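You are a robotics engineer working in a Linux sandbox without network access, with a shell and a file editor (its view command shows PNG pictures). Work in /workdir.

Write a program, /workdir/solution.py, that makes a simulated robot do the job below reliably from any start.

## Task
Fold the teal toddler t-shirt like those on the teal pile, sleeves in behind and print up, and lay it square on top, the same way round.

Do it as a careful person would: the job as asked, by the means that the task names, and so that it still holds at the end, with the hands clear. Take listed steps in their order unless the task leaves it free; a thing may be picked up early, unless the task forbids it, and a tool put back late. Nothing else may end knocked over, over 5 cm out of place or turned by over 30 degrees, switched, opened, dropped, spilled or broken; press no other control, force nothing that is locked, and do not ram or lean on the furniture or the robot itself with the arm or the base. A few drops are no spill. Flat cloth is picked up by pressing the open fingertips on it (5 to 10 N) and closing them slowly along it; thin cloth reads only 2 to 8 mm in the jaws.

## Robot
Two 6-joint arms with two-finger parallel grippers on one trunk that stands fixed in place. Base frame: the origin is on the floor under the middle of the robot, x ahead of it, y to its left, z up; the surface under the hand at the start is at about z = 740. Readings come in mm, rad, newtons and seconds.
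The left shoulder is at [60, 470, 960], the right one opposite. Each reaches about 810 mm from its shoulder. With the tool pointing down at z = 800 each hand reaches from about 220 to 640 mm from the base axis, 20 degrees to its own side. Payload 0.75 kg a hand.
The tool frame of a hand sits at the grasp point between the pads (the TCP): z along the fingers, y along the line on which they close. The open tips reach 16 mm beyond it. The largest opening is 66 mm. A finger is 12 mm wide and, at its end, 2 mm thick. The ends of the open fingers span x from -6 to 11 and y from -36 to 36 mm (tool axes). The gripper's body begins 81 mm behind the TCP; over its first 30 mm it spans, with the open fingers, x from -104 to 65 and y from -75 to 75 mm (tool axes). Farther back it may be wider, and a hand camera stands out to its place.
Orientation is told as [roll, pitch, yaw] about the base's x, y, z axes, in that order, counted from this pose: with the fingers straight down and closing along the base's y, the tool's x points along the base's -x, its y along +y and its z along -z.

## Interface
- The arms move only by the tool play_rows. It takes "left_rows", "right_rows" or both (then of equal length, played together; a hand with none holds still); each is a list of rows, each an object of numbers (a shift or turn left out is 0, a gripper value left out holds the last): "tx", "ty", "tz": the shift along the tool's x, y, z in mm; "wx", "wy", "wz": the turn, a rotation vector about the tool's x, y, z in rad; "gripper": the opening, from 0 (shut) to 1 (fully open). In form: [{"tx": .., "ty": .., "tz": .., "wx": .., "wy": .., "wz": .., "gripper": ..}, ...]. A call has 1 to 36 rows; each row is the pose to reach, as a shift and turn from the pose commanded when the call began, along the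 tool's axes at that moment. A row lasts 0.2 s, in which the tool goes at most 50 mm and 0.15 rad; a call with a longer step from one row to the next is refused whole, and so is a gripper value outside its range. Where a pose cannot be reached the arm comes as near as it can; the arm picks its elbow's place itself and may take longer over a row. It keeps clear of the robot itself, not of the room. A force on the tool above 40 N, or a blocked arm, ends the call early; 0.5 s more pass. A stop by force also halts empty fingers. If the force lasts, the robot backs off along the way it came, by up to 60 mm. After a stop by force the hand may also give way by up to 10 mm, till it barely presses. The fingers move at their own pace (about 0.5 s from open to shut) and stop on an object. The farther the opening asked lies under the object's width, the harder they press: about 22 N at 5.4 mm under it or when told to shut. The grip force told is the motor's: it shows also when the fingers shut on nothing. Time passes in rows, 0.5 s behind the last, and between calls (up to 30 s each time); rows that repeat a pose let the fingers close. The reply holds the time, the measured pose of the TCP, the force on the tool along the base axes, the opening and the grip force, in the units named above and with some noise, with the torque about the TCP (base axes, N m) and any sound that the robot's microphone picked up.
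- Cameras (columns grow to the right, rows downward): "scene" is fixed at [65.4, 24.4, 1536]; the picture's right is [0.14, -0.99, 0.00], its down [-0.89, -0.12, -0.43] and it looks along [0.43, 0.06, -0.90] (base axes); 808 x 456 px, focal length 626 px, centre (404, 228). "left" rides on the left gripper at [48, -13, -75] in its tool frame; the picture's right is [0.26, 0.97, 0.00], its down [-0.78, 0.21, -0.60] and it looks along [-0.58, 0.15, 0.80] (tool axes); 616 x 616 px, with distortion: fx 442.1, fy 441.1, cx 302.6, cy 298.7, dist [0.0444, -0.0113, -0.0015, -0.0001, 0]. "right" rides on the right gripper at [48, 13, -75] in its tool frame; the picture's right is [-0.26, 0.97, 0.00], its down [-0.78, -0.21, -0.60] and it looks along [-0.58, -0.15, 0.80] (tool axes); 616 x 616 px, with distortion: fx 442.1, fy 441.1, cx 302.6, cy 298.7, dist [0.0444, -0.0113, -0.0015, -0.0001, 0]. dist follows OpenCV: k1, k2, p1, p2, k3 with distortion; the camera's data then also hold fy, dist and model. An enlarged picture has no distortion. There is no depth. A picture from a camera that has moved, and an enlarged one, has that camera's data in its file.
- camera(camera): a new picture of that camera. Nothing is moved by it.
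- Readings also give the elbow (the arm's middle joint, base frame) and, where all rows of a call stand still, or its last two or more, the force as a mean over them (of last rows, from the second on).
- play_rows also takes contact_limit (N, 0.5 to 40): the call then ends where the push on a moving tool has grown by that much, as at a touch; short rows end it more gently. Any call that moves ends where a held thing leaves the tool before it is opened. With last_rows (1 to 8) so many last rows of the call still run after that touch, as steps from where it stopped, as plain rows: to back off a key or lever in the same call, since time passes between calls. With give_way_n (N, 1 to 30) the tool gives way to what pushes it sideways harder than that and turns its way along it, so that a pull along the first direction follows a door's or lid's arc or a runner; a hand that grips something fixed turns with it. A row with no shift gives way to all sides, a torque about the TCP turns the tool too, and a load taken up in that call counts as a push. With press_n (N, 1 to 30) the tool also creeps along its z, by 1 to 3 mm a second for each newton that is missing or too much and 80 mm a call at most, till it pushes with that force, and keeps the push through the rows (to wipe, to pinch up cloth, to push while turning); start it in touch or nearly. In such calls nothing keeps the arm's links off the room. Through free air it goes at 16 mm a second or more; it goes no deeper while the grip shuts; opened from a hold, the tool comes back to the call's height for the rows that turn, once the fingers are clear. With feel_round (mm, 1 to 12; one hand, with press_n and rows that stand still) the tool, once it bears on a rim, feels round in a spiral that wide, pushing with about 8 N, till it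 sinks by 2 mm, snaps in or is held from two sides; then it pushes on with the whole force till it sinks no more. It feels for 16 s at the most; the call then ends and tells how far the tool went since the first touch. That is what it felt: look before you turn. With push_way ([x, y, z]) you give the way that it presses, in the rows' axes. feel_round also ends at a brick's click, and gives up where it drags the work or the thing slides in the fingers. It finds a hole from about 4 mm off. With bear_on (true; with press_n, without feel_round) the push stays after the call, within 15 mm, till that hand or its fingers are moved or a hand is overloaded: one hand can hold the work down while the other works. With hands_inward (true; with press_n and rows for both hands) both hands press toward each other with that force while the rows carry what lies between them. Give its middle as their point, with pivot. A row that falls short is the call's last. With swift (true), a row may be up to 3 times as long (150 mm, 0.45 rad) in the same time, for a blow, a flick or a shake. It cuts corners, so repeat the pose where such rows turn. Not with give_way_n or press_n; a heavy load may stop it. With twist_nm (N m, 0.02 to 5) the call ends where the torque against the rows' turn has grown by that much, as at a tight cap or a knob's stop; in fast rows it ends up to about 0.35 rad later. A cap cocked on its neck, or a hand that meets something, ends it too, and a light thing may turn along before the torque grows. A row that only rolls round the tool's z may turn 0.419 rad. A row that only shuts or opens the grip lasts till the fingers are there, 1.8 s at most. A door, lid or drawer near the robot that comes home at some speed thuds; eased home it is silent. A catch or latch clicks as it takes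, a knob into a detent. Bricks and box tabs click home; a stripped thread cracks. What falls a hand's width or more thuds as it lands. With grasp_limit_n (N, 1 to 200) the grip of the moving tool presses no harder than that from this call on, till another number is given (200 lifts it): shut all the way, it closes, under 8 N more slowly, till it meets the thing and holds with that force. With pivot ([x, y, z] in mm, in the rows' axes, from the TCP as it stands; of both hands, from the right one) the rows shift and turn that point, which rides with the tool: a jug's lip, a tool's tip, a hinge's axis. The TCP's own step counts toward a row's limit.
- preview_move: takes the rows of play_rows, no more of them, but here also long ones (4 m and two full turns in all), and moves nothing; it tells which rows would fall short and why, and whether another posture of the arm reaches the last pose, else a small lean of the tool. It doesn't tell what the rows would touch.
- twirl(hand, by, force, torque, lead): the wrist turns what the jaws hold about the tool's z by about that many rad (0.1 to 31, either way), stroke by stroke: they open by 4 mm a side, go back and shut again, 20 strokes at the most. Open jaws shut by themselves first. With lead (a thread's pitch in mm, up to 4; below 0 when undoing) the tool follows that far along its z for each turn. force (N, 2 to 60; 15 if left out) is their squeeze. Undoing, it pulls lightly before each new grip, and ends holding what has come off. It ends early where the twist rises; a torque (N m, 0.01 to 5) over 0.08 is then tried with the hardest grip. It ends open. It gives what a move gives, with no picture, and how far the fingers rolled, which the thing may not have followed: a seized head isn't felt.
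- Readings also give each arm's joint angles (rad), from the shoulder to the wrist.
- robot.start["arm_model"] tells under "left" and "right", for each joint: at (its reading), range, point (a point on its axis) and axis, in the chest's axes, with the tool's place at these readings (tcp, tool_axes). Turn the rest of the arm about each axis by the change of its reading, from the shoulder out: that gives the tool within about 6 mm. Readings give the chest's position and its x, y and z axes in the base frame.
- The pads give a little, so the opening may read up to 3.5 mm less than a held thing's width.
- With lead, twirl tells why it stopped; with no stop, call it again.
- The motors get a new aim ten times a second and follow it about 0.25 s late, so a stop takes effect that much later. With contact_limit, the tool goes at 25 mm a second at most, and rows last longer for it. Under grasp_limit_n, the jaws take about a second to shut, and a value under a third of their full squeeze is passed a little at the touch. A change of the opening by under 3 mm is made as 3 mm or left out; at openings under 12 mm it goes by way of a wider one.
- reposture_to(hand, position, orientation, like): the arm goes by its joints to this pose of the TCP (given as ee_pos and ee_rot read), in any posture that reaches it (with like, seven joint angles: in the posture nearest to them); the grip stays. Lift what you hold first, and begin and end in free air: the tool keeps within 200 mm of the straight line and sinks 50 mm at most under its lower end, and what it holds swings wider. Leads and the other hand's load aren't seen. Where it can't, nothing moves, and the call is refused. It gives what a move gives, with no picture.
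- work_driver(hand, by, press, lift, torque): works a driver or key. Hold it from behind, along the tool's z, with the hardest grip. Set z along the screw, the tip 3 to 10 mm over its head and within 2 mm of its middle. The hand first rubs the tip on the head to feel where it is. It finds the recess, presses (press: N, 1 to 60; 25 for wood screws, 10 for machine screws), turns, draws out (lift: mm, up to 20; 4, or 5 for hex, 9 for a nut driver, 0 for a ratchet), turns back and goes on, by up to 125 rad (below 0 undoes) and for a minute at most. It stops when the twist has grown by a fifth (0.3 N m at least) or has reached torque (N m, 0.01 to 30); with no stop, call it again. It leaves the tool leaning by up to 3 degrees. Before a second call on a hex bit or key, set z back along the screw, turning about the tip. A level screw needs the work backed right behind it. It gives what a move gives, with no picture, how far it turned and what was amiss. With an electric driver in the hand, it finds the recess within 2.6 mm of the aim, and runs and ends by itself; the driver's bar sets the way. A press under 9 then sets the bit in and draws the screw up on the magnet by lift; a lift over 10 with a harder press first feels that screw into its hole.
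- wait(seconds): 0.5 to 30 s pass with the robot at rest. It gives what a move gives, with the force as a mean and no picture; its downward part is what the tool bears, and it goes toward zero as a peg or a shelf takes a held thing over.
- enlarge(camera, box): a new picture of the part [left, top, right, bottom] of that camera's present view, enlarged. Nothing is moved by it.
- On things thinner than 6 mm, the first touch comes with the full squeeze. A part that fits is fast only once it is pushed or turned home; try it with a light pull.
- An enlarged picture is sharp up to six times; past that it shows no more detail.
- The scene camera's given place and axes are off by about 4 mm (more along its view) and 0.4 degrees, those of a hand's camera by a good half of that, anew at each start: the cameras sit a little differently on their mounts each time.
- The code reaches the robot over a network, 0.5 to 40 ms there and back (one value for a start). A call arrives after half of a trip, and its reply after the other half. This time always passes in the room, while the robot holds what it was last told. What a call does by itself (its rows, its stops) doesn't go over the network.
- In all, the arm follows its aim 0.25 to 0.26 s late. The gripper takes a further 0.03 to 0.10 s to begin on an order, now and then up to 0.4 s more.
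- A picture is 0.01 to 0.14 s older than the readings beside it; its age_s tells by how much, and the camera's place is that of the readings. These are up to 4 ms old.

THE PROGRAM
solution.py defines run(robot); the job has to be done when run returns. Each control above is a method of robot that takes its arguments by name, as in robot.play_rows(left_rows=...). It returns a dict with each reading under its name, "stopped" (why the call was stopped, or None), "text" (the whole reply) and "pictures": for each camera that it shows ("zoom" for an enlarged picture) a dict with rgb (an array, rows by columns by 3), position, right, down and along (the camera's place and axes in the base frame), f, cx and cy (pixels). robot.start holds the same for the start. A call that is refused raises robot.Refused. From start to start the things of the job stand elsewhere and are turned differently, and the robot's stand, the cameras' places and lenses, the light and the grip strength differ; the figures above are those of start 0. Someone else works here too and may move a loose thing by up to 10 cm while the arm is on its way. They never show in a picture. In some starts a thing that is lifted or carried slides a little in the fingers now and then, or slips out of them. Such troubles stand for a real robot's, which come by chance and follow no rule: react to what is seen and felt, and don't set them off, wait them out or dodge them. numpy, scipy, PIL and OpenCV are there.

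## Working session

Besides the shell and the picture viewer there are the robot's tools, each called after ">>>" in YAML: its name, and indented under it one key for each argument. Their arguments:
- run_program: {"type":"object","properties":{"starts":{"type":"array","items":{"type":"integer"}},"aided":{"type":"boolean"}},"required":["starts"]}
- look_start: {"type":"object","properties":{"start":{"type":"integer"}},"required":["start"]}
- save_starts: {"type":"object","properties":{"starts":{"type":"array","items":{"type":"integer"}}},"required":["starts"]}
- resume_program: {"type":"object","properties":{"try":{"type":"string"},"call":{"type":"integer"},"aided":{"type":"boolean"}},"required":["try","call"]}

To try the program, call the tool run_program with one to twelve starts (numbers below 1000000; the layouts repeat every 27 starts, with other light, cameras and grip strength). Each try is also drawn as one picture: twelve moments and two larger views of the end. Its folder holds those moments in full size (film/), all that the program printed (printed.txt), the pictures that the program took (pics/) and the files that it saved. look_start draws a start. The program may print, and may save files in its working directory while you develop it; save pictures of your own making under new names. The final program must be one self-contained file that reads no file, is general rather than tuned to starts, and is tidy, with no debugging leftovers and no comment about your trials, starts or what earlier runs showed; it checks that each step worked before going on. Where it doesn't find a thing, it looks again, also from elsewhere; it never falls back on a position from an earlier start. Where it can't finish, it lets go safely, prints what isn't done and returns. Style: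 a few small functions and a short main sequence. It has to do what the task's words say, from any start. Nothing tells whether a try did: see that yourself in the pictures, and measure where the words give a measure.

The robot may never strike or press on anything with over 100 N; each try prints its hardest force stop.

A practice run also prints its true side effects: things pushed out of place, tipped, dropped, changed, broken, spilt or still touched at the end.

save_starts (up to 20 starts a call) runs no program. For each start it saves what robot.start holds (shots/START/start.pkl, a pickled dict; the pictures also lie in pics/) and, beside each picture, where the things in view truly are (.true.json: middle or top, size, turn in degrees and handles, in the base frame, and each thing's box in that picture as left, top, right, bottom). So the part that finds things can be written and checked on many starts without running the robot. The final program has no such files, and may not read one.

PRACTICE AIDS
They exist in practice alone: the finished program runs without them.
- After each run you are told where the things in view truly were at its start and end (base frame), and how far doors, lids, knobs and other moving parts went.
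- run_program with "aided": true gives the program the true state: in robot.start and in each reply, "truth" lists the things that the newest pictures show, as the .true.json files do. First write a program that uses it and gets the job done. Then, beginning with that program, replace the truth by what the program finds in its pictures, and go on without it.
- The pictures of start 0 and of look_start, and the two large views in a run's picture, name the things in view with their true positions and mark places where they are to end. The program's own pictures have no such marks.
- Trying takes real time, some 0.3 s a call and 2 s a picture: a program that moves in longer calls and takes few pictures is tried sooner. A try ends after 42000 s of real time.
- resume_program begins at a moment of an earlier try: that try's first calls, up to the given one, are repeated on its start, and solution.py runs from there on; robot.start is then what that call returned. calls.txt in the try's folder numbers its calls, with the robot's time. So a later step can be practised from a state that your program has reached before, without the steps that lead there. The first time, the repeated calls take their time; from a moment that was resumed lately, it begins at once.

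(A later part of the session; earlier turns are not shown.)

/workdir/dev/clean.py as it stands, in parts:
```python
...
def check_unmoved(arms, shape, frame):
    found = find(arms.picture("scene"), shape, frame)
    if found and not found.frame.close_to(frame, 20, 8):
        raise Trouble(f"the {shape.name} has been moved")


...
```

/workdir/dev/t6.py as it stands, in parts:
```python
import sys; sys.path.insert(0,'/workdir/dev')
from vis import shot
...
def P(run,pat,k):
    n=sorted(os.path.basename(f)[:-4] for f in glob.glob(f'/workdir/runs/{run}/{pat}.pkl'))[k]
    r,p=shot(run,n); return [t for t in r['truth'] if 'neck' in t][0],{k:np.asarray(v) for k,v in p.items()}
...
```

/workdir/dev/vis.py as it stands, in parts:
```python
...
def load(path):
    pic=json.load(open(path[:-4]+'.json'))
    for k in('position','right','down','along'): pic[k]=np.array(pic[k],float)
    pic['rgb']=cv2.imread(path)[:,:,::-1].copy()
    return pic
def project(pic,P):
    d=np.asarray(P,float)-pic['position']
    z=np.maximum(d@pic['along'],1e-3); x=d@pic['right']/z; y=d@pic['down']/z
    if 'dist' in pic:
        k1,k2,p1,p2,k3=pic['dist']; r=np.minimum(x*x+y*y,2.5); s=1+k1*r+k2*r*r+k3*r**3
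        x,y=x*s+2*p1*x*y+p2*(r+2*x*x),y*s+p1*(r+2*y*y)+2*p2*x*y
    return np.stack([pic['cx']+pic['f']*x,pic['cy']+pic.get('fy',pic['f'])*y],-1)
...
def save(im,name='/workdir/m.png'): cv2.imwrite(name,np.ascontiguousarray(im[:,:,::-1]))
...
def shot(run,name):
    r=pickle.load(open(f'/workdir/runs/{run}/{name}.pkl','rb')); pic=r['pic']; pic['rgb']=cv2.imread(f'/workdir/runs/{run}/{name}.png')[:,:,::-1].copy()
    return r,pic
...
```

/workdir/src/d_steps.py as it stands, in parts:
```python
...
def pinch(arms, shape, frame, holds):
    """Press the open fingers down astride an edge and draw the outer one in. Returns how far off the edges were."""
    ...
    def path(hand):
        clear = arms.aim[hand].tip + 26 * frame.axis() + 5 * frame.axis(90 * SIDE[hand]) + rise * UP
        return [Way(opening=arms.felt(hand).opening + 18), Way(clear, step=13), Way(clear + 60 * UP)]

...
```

View /workdir/m.png

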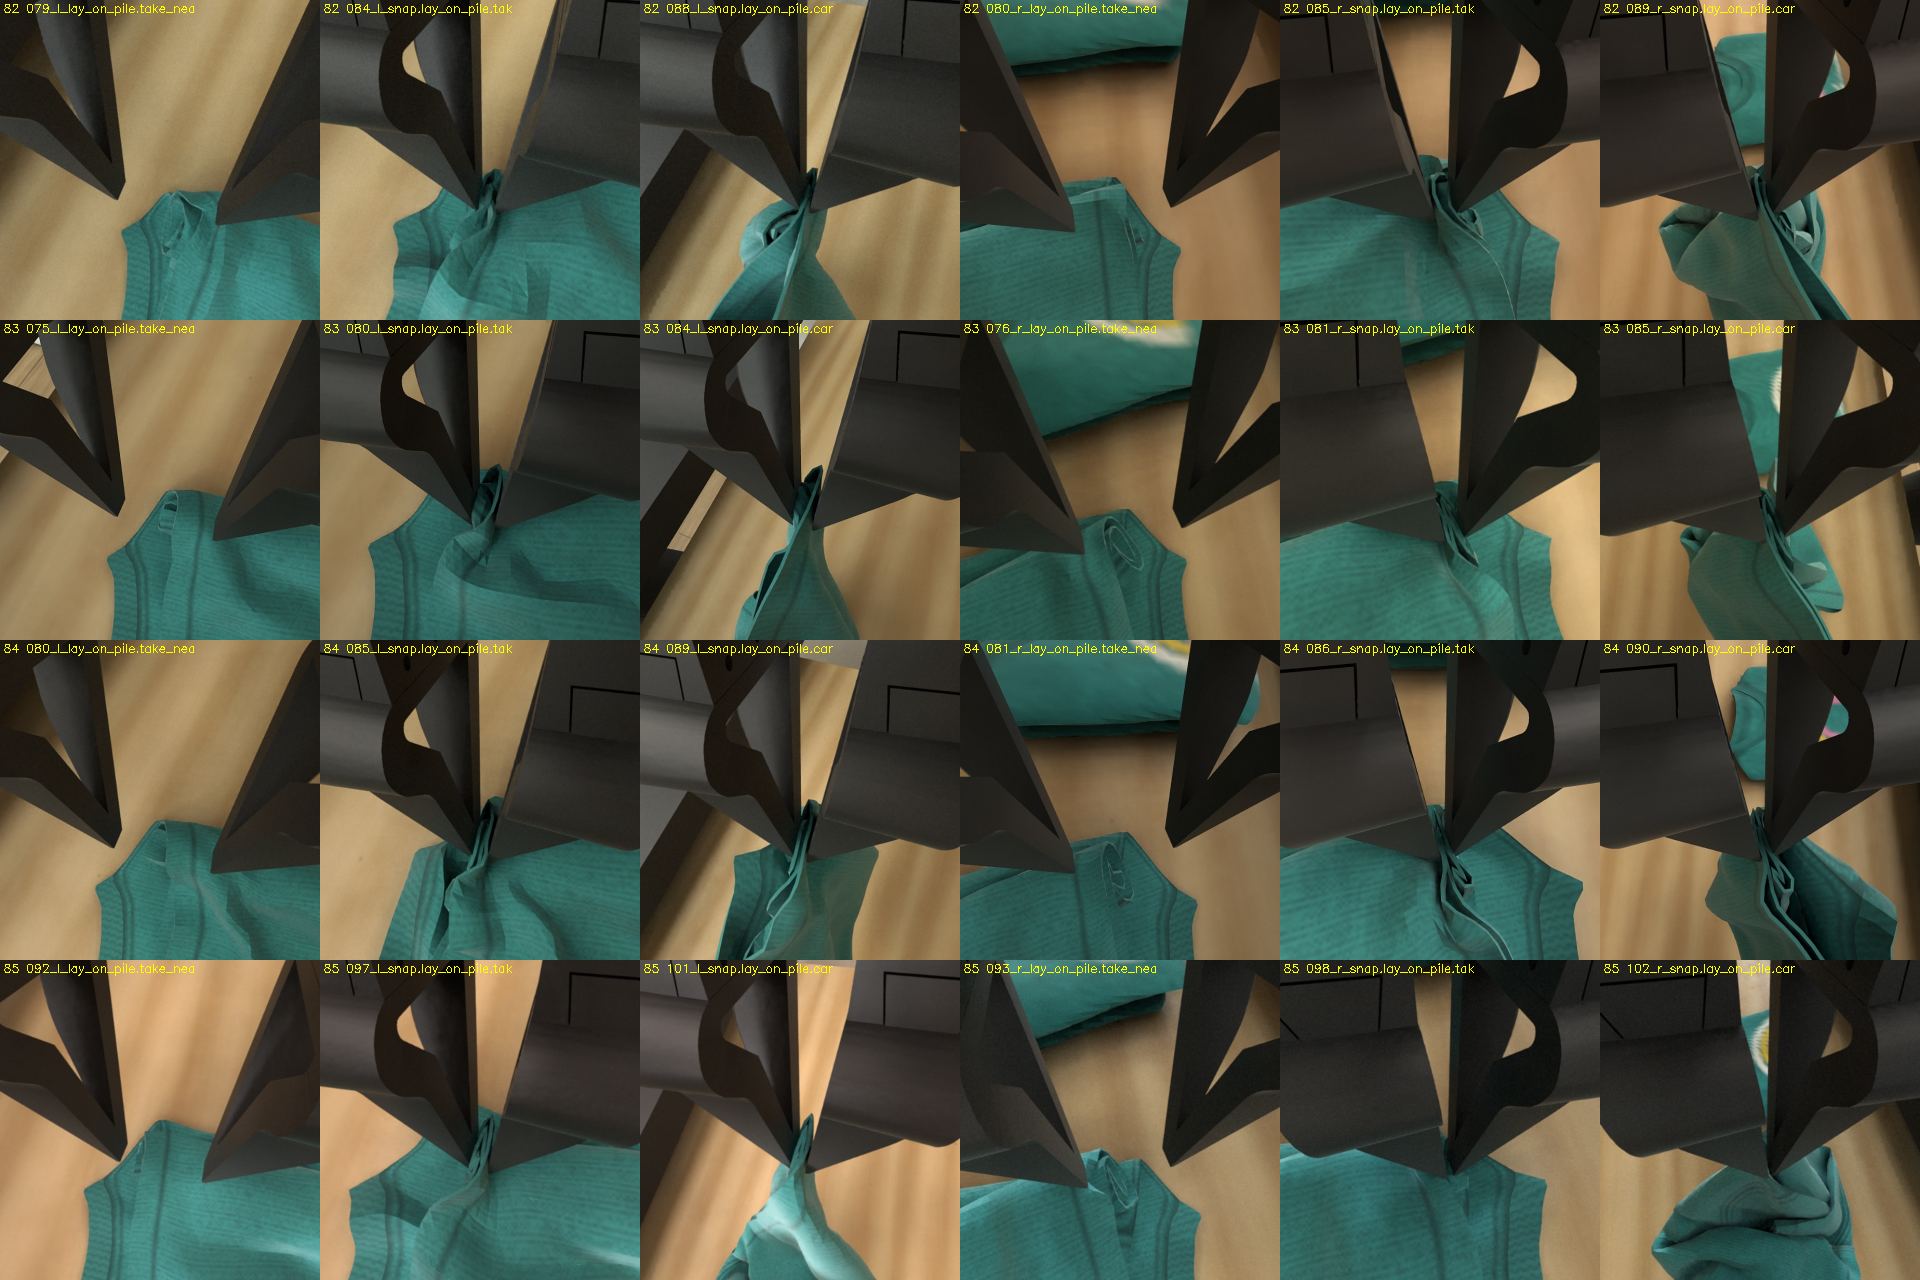

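```bash
cd /workdir; cat > dev/a2.py <<'EOF'
import sys,glob,pickle,os,re,numpy as np
np.set_printoptions(precision=0,suppress=True,linewidth=200)
def T(r): return [t for t in r['truth'] if 'toddler' in t['name']][0]
for run in sorted(glob.glob(f'/workdir/runs/{sys.argv[1]}_start*'),key=lambda s:int(s.split('start')[-1])):
    fs=sorted(glob.glob(f'{run}/*_s_lay_on_pile.pkl')+glob.glob(f'{run}/*_s_snap.lay*.pkl'))
    if not fs: continue
    print(run[-7:])
    for f in sorted(glob.glob(f'{run}/*_s_lay*check_unmoved.pkl'))[-1:]+fs:
        r=pickle.load(open(f,'rb')); t=T(r); L,R=np.array(r['left_ee_pos']),np.array(r['right_ee_pos']); o=(L+R)/2; o[2]=740
        y=(L-R)[:2]; y/=np.linalg.norm(y); M=np.array([[y[1],-y[0],0],[y[0],y[1],0],[0,0,1]]); g=lambda p:(np.array(p)-o)@M.T
        C=sorted([g(p) for p in t['own_corners'][:2]],key=lambda p:-p[1]); n=g(t['neck'])
        print('  ',os.path.basename(f)[:3],'L',g(L),'R',g(R),'hem',*C,'neck',n,'skew',round((C[0][1]+C[1][1])/2-n[1]))
        if 'left_ee_pos' and f==fs[-2]: break
EOF
python3 dev/a2.py 026; python3 - <<'EOF'
import pickle,glob,numpy as np
for s in (91,87,85,82):
  for f in sorted(glob.glob(f'/workdir/runs/027_start{s}/*_r_fold_in_half*pinch.pkl')+glob.glob(f'/workdir/runs/027_start{s}/*_r_lay*pinch.pkl'))[:2]:
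    r=pickle.load(open(f,'rb')); print(s,f[-45:],[ (np.round(r[h+'_ee_pos']),np.degrees(r[h+'_joint angles']).round()) for h in('left','right')])
EOF
python3 dev/g.py 027 87,91 '*_l_fold_in*pinch:0,*_r_fold_in*pinch:0' 4 450 150
```

```text
start56
   065 L [ 0. 77. 53.] R [  0. -77.  54.] hem [-177.   65.   15.] [-179.  -65.   11.] neck [-170.    1.    2.] skew -1
   072 L [  0.  77. 224.] R [  0. -77. 220.] hem [-32.  83.  45.] [-28. -77.  53.] neck [  2. -16.  41.] skew 19
   074 L [ -0.  77. 237.] R [ -0. -77. 224.] hem [-20.  82.  54.] [-21. -72.  56.] neck [  7. -10.  49.] skew 14
   076 L [-0. 76. 67.] R [  0. -76.  68.] hem [128. 103.  31.] [132. -71.  44.] neck [154. -12.  41.] skew 28
start58
   065 L [-0. 79. 54.] R [ -0. -79.  55.] hem [-173.   55.    5.] [-175.  -81.   14.] neck [-175.   -3.    2.] skew -10
   071 L [ -0.  79. 224.] R [ -0. -79. 218.] hem [-22.  84.  47.] [-25. -87.  46.] neck [10. -7. 30.] skew 5
   073 L [ -0.  80. 237.] R [  0. -80. 225.] hem [-19.  80.  61.] [-26. -83.  54.] neck [ 9. -2. 41.] skew 0
   075 L [ 0. 79. 66.] R [  0. -79.  70.] hem [145.  80.  47.] [ 131. -110.   22.] neck [157. -16.  40.] skew 1
start60
   065 L [ 0. 71. 55.] R [ -0. -71.  55.] hem [-173.   62.    7.] [-170.  -73.   18.] neck [-170.   -6.    2.] skew 1
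   071 L [ -0.  73. 222.] R [  0. -73. 210.] hem [-24. 106.  59.] [-45. -54.  41.] neck [ 1. -9. 30.] skew 35
   073 L [  0.  71. 237.] R [ -0. -71. 221.] hem [-10. 103.  72.] [-34. -38.  51.] neck [12. -2. 44.] skew 34
   075 L [ 0. 71. 78.] R [ -0. -71.  68.] hem [122. 116.  46.] [113. -36.  58.] neck [147. -18.  43.] skew 58
start62
   065 L [-0. 80. 53.] R [  0. -80.  53.] hem [-180.   68.   17.] [-183.  -73.    8.] neck [-169.   -4.    2.] skew 1
   071 L [ -0.  81. 222.] R [ -0. -81. 210.] hem [-3. 99. 50.] [-29. -75.  27.] neck [-4. -5. 36.] skew 17
   073 L [  0.  80. 234.] R [  0. -80. 220.] hem [ 1. 99. 60.] [-27. -50.  42.] neck [ 6. -2. 48.] skew 27
   075 L [-0. 81. 60.] R [ -0. -81.  69.] hem [146. 114.  20.] [122. -52.  42.] neck [149. -19.  46.] skew 50
start64
   070 L [-0. 85. 52.] R [ -0. -85.  52.] hem [-182.   81.   14.] [-195.  -70.    5.] neck [-162.   -5.    1.] skew 10
   077 L [  0.  86. 233.] R [  0. -86. 221.] hem [-23. 110.  76.] [-42. -74.  28.] neck [-7. 11. 56.] skew 7
   079 L [ -0.  84. 248.] R [  0. -84. 245.] hem [ -1. 107.  87.] [-29. -81.  48.] neck [ 8.  5. 74.] skew 7
   081 L [-0. 83. 80.] R [ -0. -83.  71.] hem [123. 124.  16.] [145. -80.  41.] neck [147.  -1.  49.] skew 23
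start66
   065 L [ 0. 70. 54.] R [ -0. -70.  50.] hem [-176.   68.   12.] [-161.  -61.   19.] neck [-177.    8.    2.] skew -4
   071 L [  0.  71. 229.] R [ -0. -71. 217.] hem [-30.  80.  59.] [-31. -73.  54.] neck [ 4. 11. 29.] skew -8
   073 L [  0.  71. 241.] R [  0. -71. 227.] hem [-24.  68.  72.] [-24. -75.  64.] neck [10.  8. 42.] skew -12
   075 L [-0. 69. 70.] R [ -0. -69.  71.] hem [123.  83.  46.] [129. -81.  50.] neck [157.   2.  35.] skew -1
91 91/040_r_fold_in_half.take_near_end.pinch.pkl [(array([265.,  59., 784.]), array([ 62.,  29.,   0., 107.,   8.,  28., 152.])), (array([ 308., -128.,  784.]), array([ 48.,  26.,   0., 113.,  23.,  31., 106.]))]
91 91/050_r_fold_in_half.take_near_end.pinch.pkl [(array([263.,  55., 784.]), array([ 62.,  30.,   0., 107.,   8.,  28., 153.])), (array([ 303., -134.,  781.]), array([ 49.,  26.,   0., 115.,  23.,  30., 108.]))]
87 87/036_r_fold_in_half.take_near_end.pinch.pkl [(array([311., 120., 785.]), array([ 50.,  27.,   0., 112.,  21.,  30., 114.])), (array([287., -64., 782.]), array([ 59.,  30.,   0., 105.,   9.,  29., 148.]))]
87 87/043_r_fold_in_half.take_near_end.pinch.pkl [(array([310., 119., 786.]), array([ 50.,  26.,   0., 112.,  21.,  30., 115.])), (array([287., -64., 781.]), array([ 59.,  30.,   0., 105.,   8.,  29., 149.]))]
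85 85/036_r_fold_in_half.take_near_end.pinch.pkl [(array([285.,  73., 785.]), array([ 58.,  29.,   0., 108.,  11.,  28., 144.])), (array([ 303., -104.,  786.]), array([ 52.,  27.,   0., 110.,  19.,  30., 122.]))]
85 t85/080_r_lay_on_pile.take_near_end.pinch.pkl [(array([314., 203., 797.]), array([ 40.,  17.,   0., 127.,  27.,  26., 106.])), (array([301.,  41., 794.]), array([ 63.,  44.,   0.,  76.,   7.,  45., 149.]))]
82 82/040_r_fold_in_half.take_near_end.pinch.pkl [(array([288.,  84., 781.]), array([ 56.,  29.,   0., 109.,  15.,  29., 133.])), (array([291., -82., 783.]), array([ 56.,  29.,   0., 108.,  15.,  29., 134.]))]
82 t82/080_r_lay_on_pile.take_near_end.pinch.pkl [(array([296., 199., 796.]), array([ 44.,  15.,   0., 130.,  23.,  22., 120.])), (array([317.,  47., 794.]), array([ 61.,  47.,   0.,  70.,  10.,  50., 138.]))]
```

View /workdir/m.png

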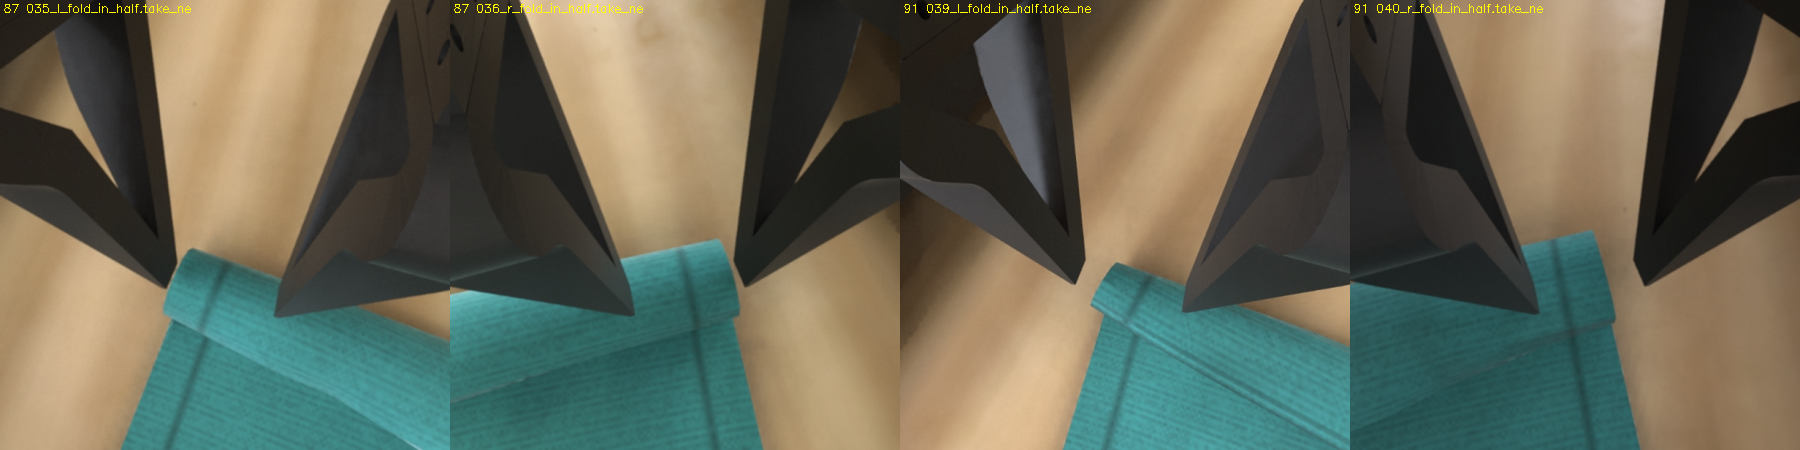

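```bash
cd /workdir; cat > dev/raw.py <<'EOF'
"""raw.py RUN starts patterns cols size : crops of the raw scene picture round the shirt"""
import sys; sys.path.insert(0,'/workdir/dev')
from vis import *
import os,glob
a=sys.argv; ims=[]; size=int(a[5]); half=int(a[6]) if len(a)>6 else 130
for s in a[2].split(','):
    run=f'{a[1]}_start{s}'
    for pat in a[3].split(','):
        pat,_,k=pat.partition(':'); m=sorted(os.path.basename(f)[:-4] for f in glob.glob(f'/workdir/runs/{run}/{pat}.pkl'))
        for n in (m if k=='*' else [m[int(k or -1)]]):
            r,p=shot(run,n); p={**p,**{k:np.array(p[k],float) for k in('position','right','down','along')}}
            t=[t for t in r['truth'] if 'toddler' in t['name']][0]; c=project(p,t['centre'])
            M=np.array([[size/2/half,0,size/2-c[0]*size/2/half],[0,size/2/half,size/2-c[1]*size/2/half]])
            im=cv2.warpAffine(p['rgb'],M,(size,size),flags=cv2.INTER_CUBIC); cv2.putText(im,s+' '+n[:26],(3,12),0,0.4,(255,255,0),1); ims.append(im)
cols=int(a[4])
while len(ims)%cols: ims.append(np.zeros_like(ims[0]))
save(np.vstack([np.hstack(ims[i:i+cols]) for i in range(0,len(ims),cols)]))
EOF
python3 dev/raw.py 026 56,58,60,62,64,66 '*_s_lay_on_pile:0,*_s_lay_on_pile:1' 4 480 130; sed -n '/^def scoop/,/^def fold_and_stack/p' dev/d_steps_N.py; grep -n "^def " dev/d_steps_N.py
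```

```text
def scoop(arms, frame, holds):
    """Get the outer fingers under all the layers of an edge and close them. Returns how far off the edges were."""
    def way(hand, stage, height, step):
        (depth, opening), hold = SCOOP[stage], holds[hand]
        axes = lean(hold.axes, hold.outward, SCOOP_LEAN)
        to_middle = -axes[:, 1] * np.sign(axes[:, 1] @ hold.outward) * opening / 2
        return Way(hold.edge + shift[hand] - depth * hold.outward + height * UP + to_middle, axes, opening, step)

    shift = {hand: np.zeros(3) for hand in holds}
    arms.move({hand: [way(hand, 0, 80, 45), way(hand, 0, 18, 25)] for hand in holds})
    check_unmoved(arms, BUNDLE, frame)
    shift = {hand: edge_shift(arms, hand, hold.edge, hold.outward, (6, 12)) for hand, hold in holds.items()}
    arms.move({hand: [way(hand, 0, 14, 25), way(hand, 0, -10, 10), Way()] for hand in holds})
    level = {hand: -10 - arms.lag(hand)[2] - SCOOP_PRESS for hand in holds}
    arms.move({hand: [way(hand, 0, level[hand], 10), way(hand, 1, level[hand], 6)] for hand in holds})
    arms.move({hand: [way(hand, 2, level[hand], 1), Way(), Way()] for hand in holds})
    check_held(arms, holds, 0.5)
    return shift


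def slide(arms, start, goal, spots):
    """Press the cloth at one spot for each hand (u, v, the hand's yaw) and take it along the table."""
    def way(hand, share, height, step=45):
        (u, v, yaw), frame = spots[hand], start.toward(goal, share)
        return Way(frame.at(u, v, height), downward(frame.yaw + yaw, 19), 50, step)

    travel = max(np.linalg.norm(way(hand, 1, 0).tip - way(hand, 0, 0).tip) for hand in spots)
    shares = np.linspace(0, 1, int(travel / 15 + abs(wrap(goal.yaw - start.yaw)) / 15) + 2)[1:]
    arms.move({hand: [way(hand, 0, 90), way(hand, 0, 25, 30), way(hand, 0, -10, 12)] for hand in spots})
    arms.move({hand: [way(hand, share, -10) for share in shares] + [way(hand, 1, 20, 15), way(hand, 1, 90)]
               for hand in spots})
    arms.park()


# ---------------------------------------------------------------- moving the pile

def push_pile(arms, start, goal, back=0):
    """Push the pile along with the right hand's open fingers, which lean back from it by the given angle."""
    u, v = start.toward(goal, 0.5).local(goal.place)
    bearing = np.degrees(np.arctan2(v, u))
    side = 90 * round(bearing / 90)
    depth = 84 if side % 180 else 93
    across = -np.clip(depth * np.tan(np.radians(bearing - side)), -45, 45)

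    def way(share, gap, height, step):
        pile = start.toward(goal, share)
        facing = Frame(pile.place, pile.yaw + side)
        axes = lean(downward(facing.yaw if side % 180 else pile.yaw), facing.axis(180), back)
        return Way(facing.at(-depth - 6 - gap, across, height), axes, FULL_OPENING, step)

    shares = np.linspace(0, 1, int(np.linalg.norm(goal.place - start.place) / 40) + 2)
    arms.move({"right": [way(0, 30, 140, 45), way(0, 30, 40, 30), way(0, 30, 10, 15)]})
    if arms.lag("right")[2] < -18:
        raise Trouble("the fingers have come down on the pile")
    arms.move({"right": [way(0, 0, 10, 10)] + [way(share, 0, 10, 20) for share in shares[1:]]
               + [way(1, 25, 15, 15), way(1, 35, 150, 40)]})


class Pile:
    """The pile, and the place that it came from once it has been moved."""

    def __init__(self):
        self.frame, self.home, self.shape = None, None, PILE

    def spot(self, arms):
        self.frame = spot_pile(arms, self.shape, self.frame)

    def push(self, arms, goal):
        self.home = self.home or self.frame
        start, self.frame = self.frame, goal
        push_pile(arms, start, goal, 0 if self.shape is PILE else 22)

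    def make_room(self, arms, outline):
        """Push the pile aside if it lies in the way of this outline."""
        self.spot(arms)
        sides = np.vstack([np.linspace(a, b, 12) for a, b in zip(outline, np.roll(outline, 1, 0))])
        room = off_outline(self.frame.local(sides), PILE.outline).min()
        if room < 25:
            self.push(arms, Frame(self.frame.at(0, room - 50), self.frame.yaw))

    def fetch(self, arms):
        """Bring the pile to where both hands reach it."""
        self.spot(arms)
        for _ in range(3):
            place = np.array([np.clip(self.frame.place[0], 330, 385), -160])
            dx, dy = place - self.frame.place
            self.push(arms, Frame(place, np.clip(-np.degrees(np.arctan2(dx, dy)), -15, 15)))
            arms.park()
            self.frame = see(arms, PILE, self.frame).frame
            if self.frame.close_to(Frame(place, 0), 35, 25):
                return
        raise Trouble("the pile has not come within reach")

    def put_back(self, arms):
        for _ in range(4):
            self.push(arms, self.home)
            self.spot(arms)
            if self.frame.close_to(self.home, 25, 15):
                return
        raise Trouble("the pile is not back in its place")


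# ---------------------------------------------------------------- the steps

SLEEVE_LANDING = 273
LAND_PAST_HEM = 16
GRIP_INSET = 38
LAY_DRAG = 8


def bring_into_reach(arms, shirt, pile):
    """Slide the open shirt sideways if one hand could not bring its sleeve to the middle."""
    for _ in range(3):
        shirt = see(arms, FLAT, shirt, 200, 40).frame
        x, y, _ = shirt.at(SLEEVE_LANDING, 0)
        if np.hypot(x - 60, abs(y) + 470) < 692:
            return shirt
        side, most = -np.sign(y), max(np.sqrt(672 ** 2 - (x - 60) ** 2) - 470, 0)
        goal = Frame(shirt.place + (0, side * (abs(y) - most)), shirt.yaw)
        if side < 0:
            pile.make_room(arms, np.array([goal.at(u, v)[:2] for u, v in FLAT.outline]))
        slide(arms, shirt, goal, {"left" if side > 0 else "right": (205, side * 130, side * 75)})
        shirt = goal
    raise Trouble("the shirt has not come within reach")


def fold_sleeve(arms, shirt, hand, before, after):
    """Take the sleeve by its cuff and lay it, and that side of the shirt with it, on the back."""
    side, shirt = SIDE[hand], see(arms, before, shirt).frame
    outward = shirt.axis(side * 122)
    cuff = Hold(shirt.at(255, side * 212), outward, lean(downward(shirt.yaw + side * 32), outward, 3))
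    shift = pinch(arms, before, shirt, {hand: cuff})[hand]
    start, end = cuff.edge - BITE * outward + shift, shirt.at(SLEEVE_LANDING, 0) + shift
    arc = [(0, 12), (0.12, 26), (0.3, 38), (0.5, 42), (0.7, 38), (0.88, 23), (1, 12)]
    arms.move({hand: [Way(blend(start, end, share) + height * UP, downward(shirt.yaw + side * (32 - 64 * share)), 0, 25)
                      for share, height in arc]})
    check_held(arms, [hand], 0.3)
    clear = end - 35 * side * shirt.axis(90 - side * 32) + 15 * UP
    arms.move({hand: [Way(opening=22), Way(clear, step=15), Way(clear + 60 * UP)]})
    arms.park([hand])
    return see(arms, after, shirt).frame


def draw_near(arms, strip):
    """Slide the folded strip to where both hands reach its shoulders."""
    for _ in range(4):
        strip = see(arms, STRIP, strip).frame
        (x, y, _), yaw = strip.at(SHIRT_LENGTH, 0), strip.yaw
        if x < 598 and abs(y) < 12 and abs(yaw) < 8:
            return strip
        yaw = np.clip(yaw, -4, 4)
        goal = Frame(np.array([588, 0, 0]) - SHIRT_LENGTH * heading(yaw), yaw)
        far = 1 if y > 0 else -1
        slide(arms, strip, goal, both(lambda side: (280 if side == far else 90, side * 45, side * 60)))
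        strip = goal
    raise Trouble("the shirt has not come within reach")


def fold_in_half(arms, strip):
    """Lift the shoulders and lay them on the hem, which turns the print up."""
    found = see(arms, STRIP, strip)
    strip, slope = found.frame, 22.6
    v = HALF_WIDTH * found.scale[1] - 8
    u = 388 - (v - 62) * np.tan(np.radians(slope))
    holds = both(lambda side: Hold(strip.at(u, side * v), strip.axis(side * slope),
                                   lean(downward(strip.yaw + side * (90 + slope), 26), strip.axis(side * slope), 6)))
    shift = pinch(arms, STRIP, strip, holds)
    strip_for_hands = Frame(strip.place + np.mean(list(shift.values()), 0)[:2], strip.yaw)

    def way(side, u, height, swing, opening=0, step=20, wider=0):
        return Way(strip_for_hands.at(u, side * (v - 8 + wider), height),
                   downward(strip.yaw + side * (90 + slope * swing), 22 + 4 * swing), opening, step)

    top = u - 34
    arms.move(both(lambda side: [way(side, u - 24, 12, 1), way(side, top, 70, 0.7, step=25), way(side, top, 210, 0)]))
    check_held(arms, SIDE, 0.3)
    hem = top - 247
    rim = Plan(arms.picture("scene"), strip.at(hem, 0), 120, STRIP.heights, 2).rim()
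    hem += edge_offset(rim, strip.at(hem, 0), strip.axis(180), 70, 50) or 0
    end = hem + LAND_PAST_HEM
    arc = [(0.1, 175), (0.3, 150), (0.6, 112), (0.85, 62), (1, 22)]
    arms.move(both(lambda side: [way(side, blend(top, end, share), height, -share) for share, height in arc]))
    arms.move(both(lambda side: [Way(opening=22), way(side, end - 30, 20, -1, 22, 15, 12),
                                 way(side, end - 30, 80, -1, 22, 45, 12)]))
    arms.park()
    return see_bundle(arms, Frame(strip.at(hem + 94, 0), strip.yaw + 180)).frame


def see_bundle(arms, expected):
    """The folded shirt, with u pointing away from its print and so to its collar."""
    found = see(arms, BUNDLE, expected, turn=44)
    if len(found.motif) < 300:
        raise Trouble("the print does not show")
    dx, dy = found.frame.place - found.motif.mean(0)
    quarters = round(wrap(np.degrees(np.arctan2(dy, dx)) - found.frame.yaw) / 90)
    return found._replace(frame=Frame(found.frame.place, wrap(found.frame.yaw + 90 * quarters)),
                          scale=found.scale[::-1] if quarters % 2 else found.scale)


def turn_round(arms, bundle):
    """Turn the folded shirt on the table, a quarter at a time, till its collar points away from the robot."""
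    for _ in range(5):
        bundle = see_bundle(arms, bundle).frame
        if bundle.close_to(Frame((358, 130), 0), 45, 12):
            return bundle
        left_to_turn = (bundle.yaw + 100) % 360 - 100
        goal = Frame((385, 30), left_to_turn - 90) if left_to_turn > 110 else Frame((358, 130), 0)
        angle = 93 + wrap(bundle.yaw - goal.yaw) / 2 - bundle.yaw
        u, v, _ = 64 * heading(angle)
        slide(arms, bundle, goal, {"left": (u, v, angle - 28), "right": (-u, -v, angle - 152)})
        bundle = goal
    raise Trouble("the shirt has not turned round")


def lay_on_pile(arms, bundle, pile):
    """Take the folded shirt by its sides near the collar, carry it hanging and lay it down from the fold onward."""
    target, found = see(arms, PILE, pile.frame).frame, see_bundle(arms, bundle)
    bundle, (length, width) = found.frame, BUNDLE.outline.max(0) * found.scale
    u, v = length - GRIP_INSET, width - SCOOP[-1][0] + 4
    shift = scoop(arms, bundle, both(lambda side: Hold(bundle.at(u, side * width), bundle.axis(side * 90),
                                                       downward(bundle.yaw))))
    offset, hanging = np.mean(list(shift.values()), 0), length + u

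    def way(side, frame, u, height, step, opening=0, wider=0):
        axes = lean(downward(frame.yaw), frame.axis(side * 90), SCOOP_LEAN)
        return Way(frame.at(u, side * (v + wider), height) + offset, axes, opening, step)

    clear, first = hanging + PILE_HEIGHT + 40, u - hanging - LAY_DRAG
    lift = [(0, 15), (0.1, 0.45 * hanging), (0.3, 0.8 * hanging), (0.45, clear)]
    arms.move(both(lambda side: [way(side, bundle, u - share * hanging, height, 20) for share, height in lift]))
    check_held(arms, SIDE, 0.3)
    arms.move(both(lambda side: [way(side, target, first, clear, 15), Way(), Way()]))
    arc = [(0, 0.92), (0.2, 0.8), (0.5, 0.56), (0.8, 0.27), (0.93, 0.1), (1, 0)]
    arms.move(both(lambda side: [way(side, target, blend(first, u, share), PILE_HEIGHT + 12 + rise * hanging, 15)
                                 for share, rise in arc]))
    pile.frame, pile.shape = target, FULL_PILE
    arms.move(both(lambda side: [Way(opening=24), way(side, target, u, PILE_HEIGHT + 14, 12, 24, 30),
                                 way(side, target, u, PILE_HEIGHT + 90, 30, 24, 40)]))
    arms.park()
    see(arms, FULL_PILE, target)


def fold_and_stack(arms, pile):
11:def check_held(arms, hands, least):
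16:def pinch(arms, shape, frame, holds):
32:def scoop(arms, frame, holds):
52:def slide(arms, start, goal, spots):
68:def push_pile(arms, start, goal, back=0):
142:def bring_into_reach(arms, shirt, pile):
158:def fold_sleeve(arms, shirt, hand, before, after):
175:def draw_near(arms, strip):
190:def fold_in_half(arms, strip):
220:def see_bundle(arms, expected):
231:def turn_round(arms, bundle):
246:def lay_on_pile(arms, bundle, pile):
274:def fold_and_stack(arms, pile):
286:def run(robot):
```

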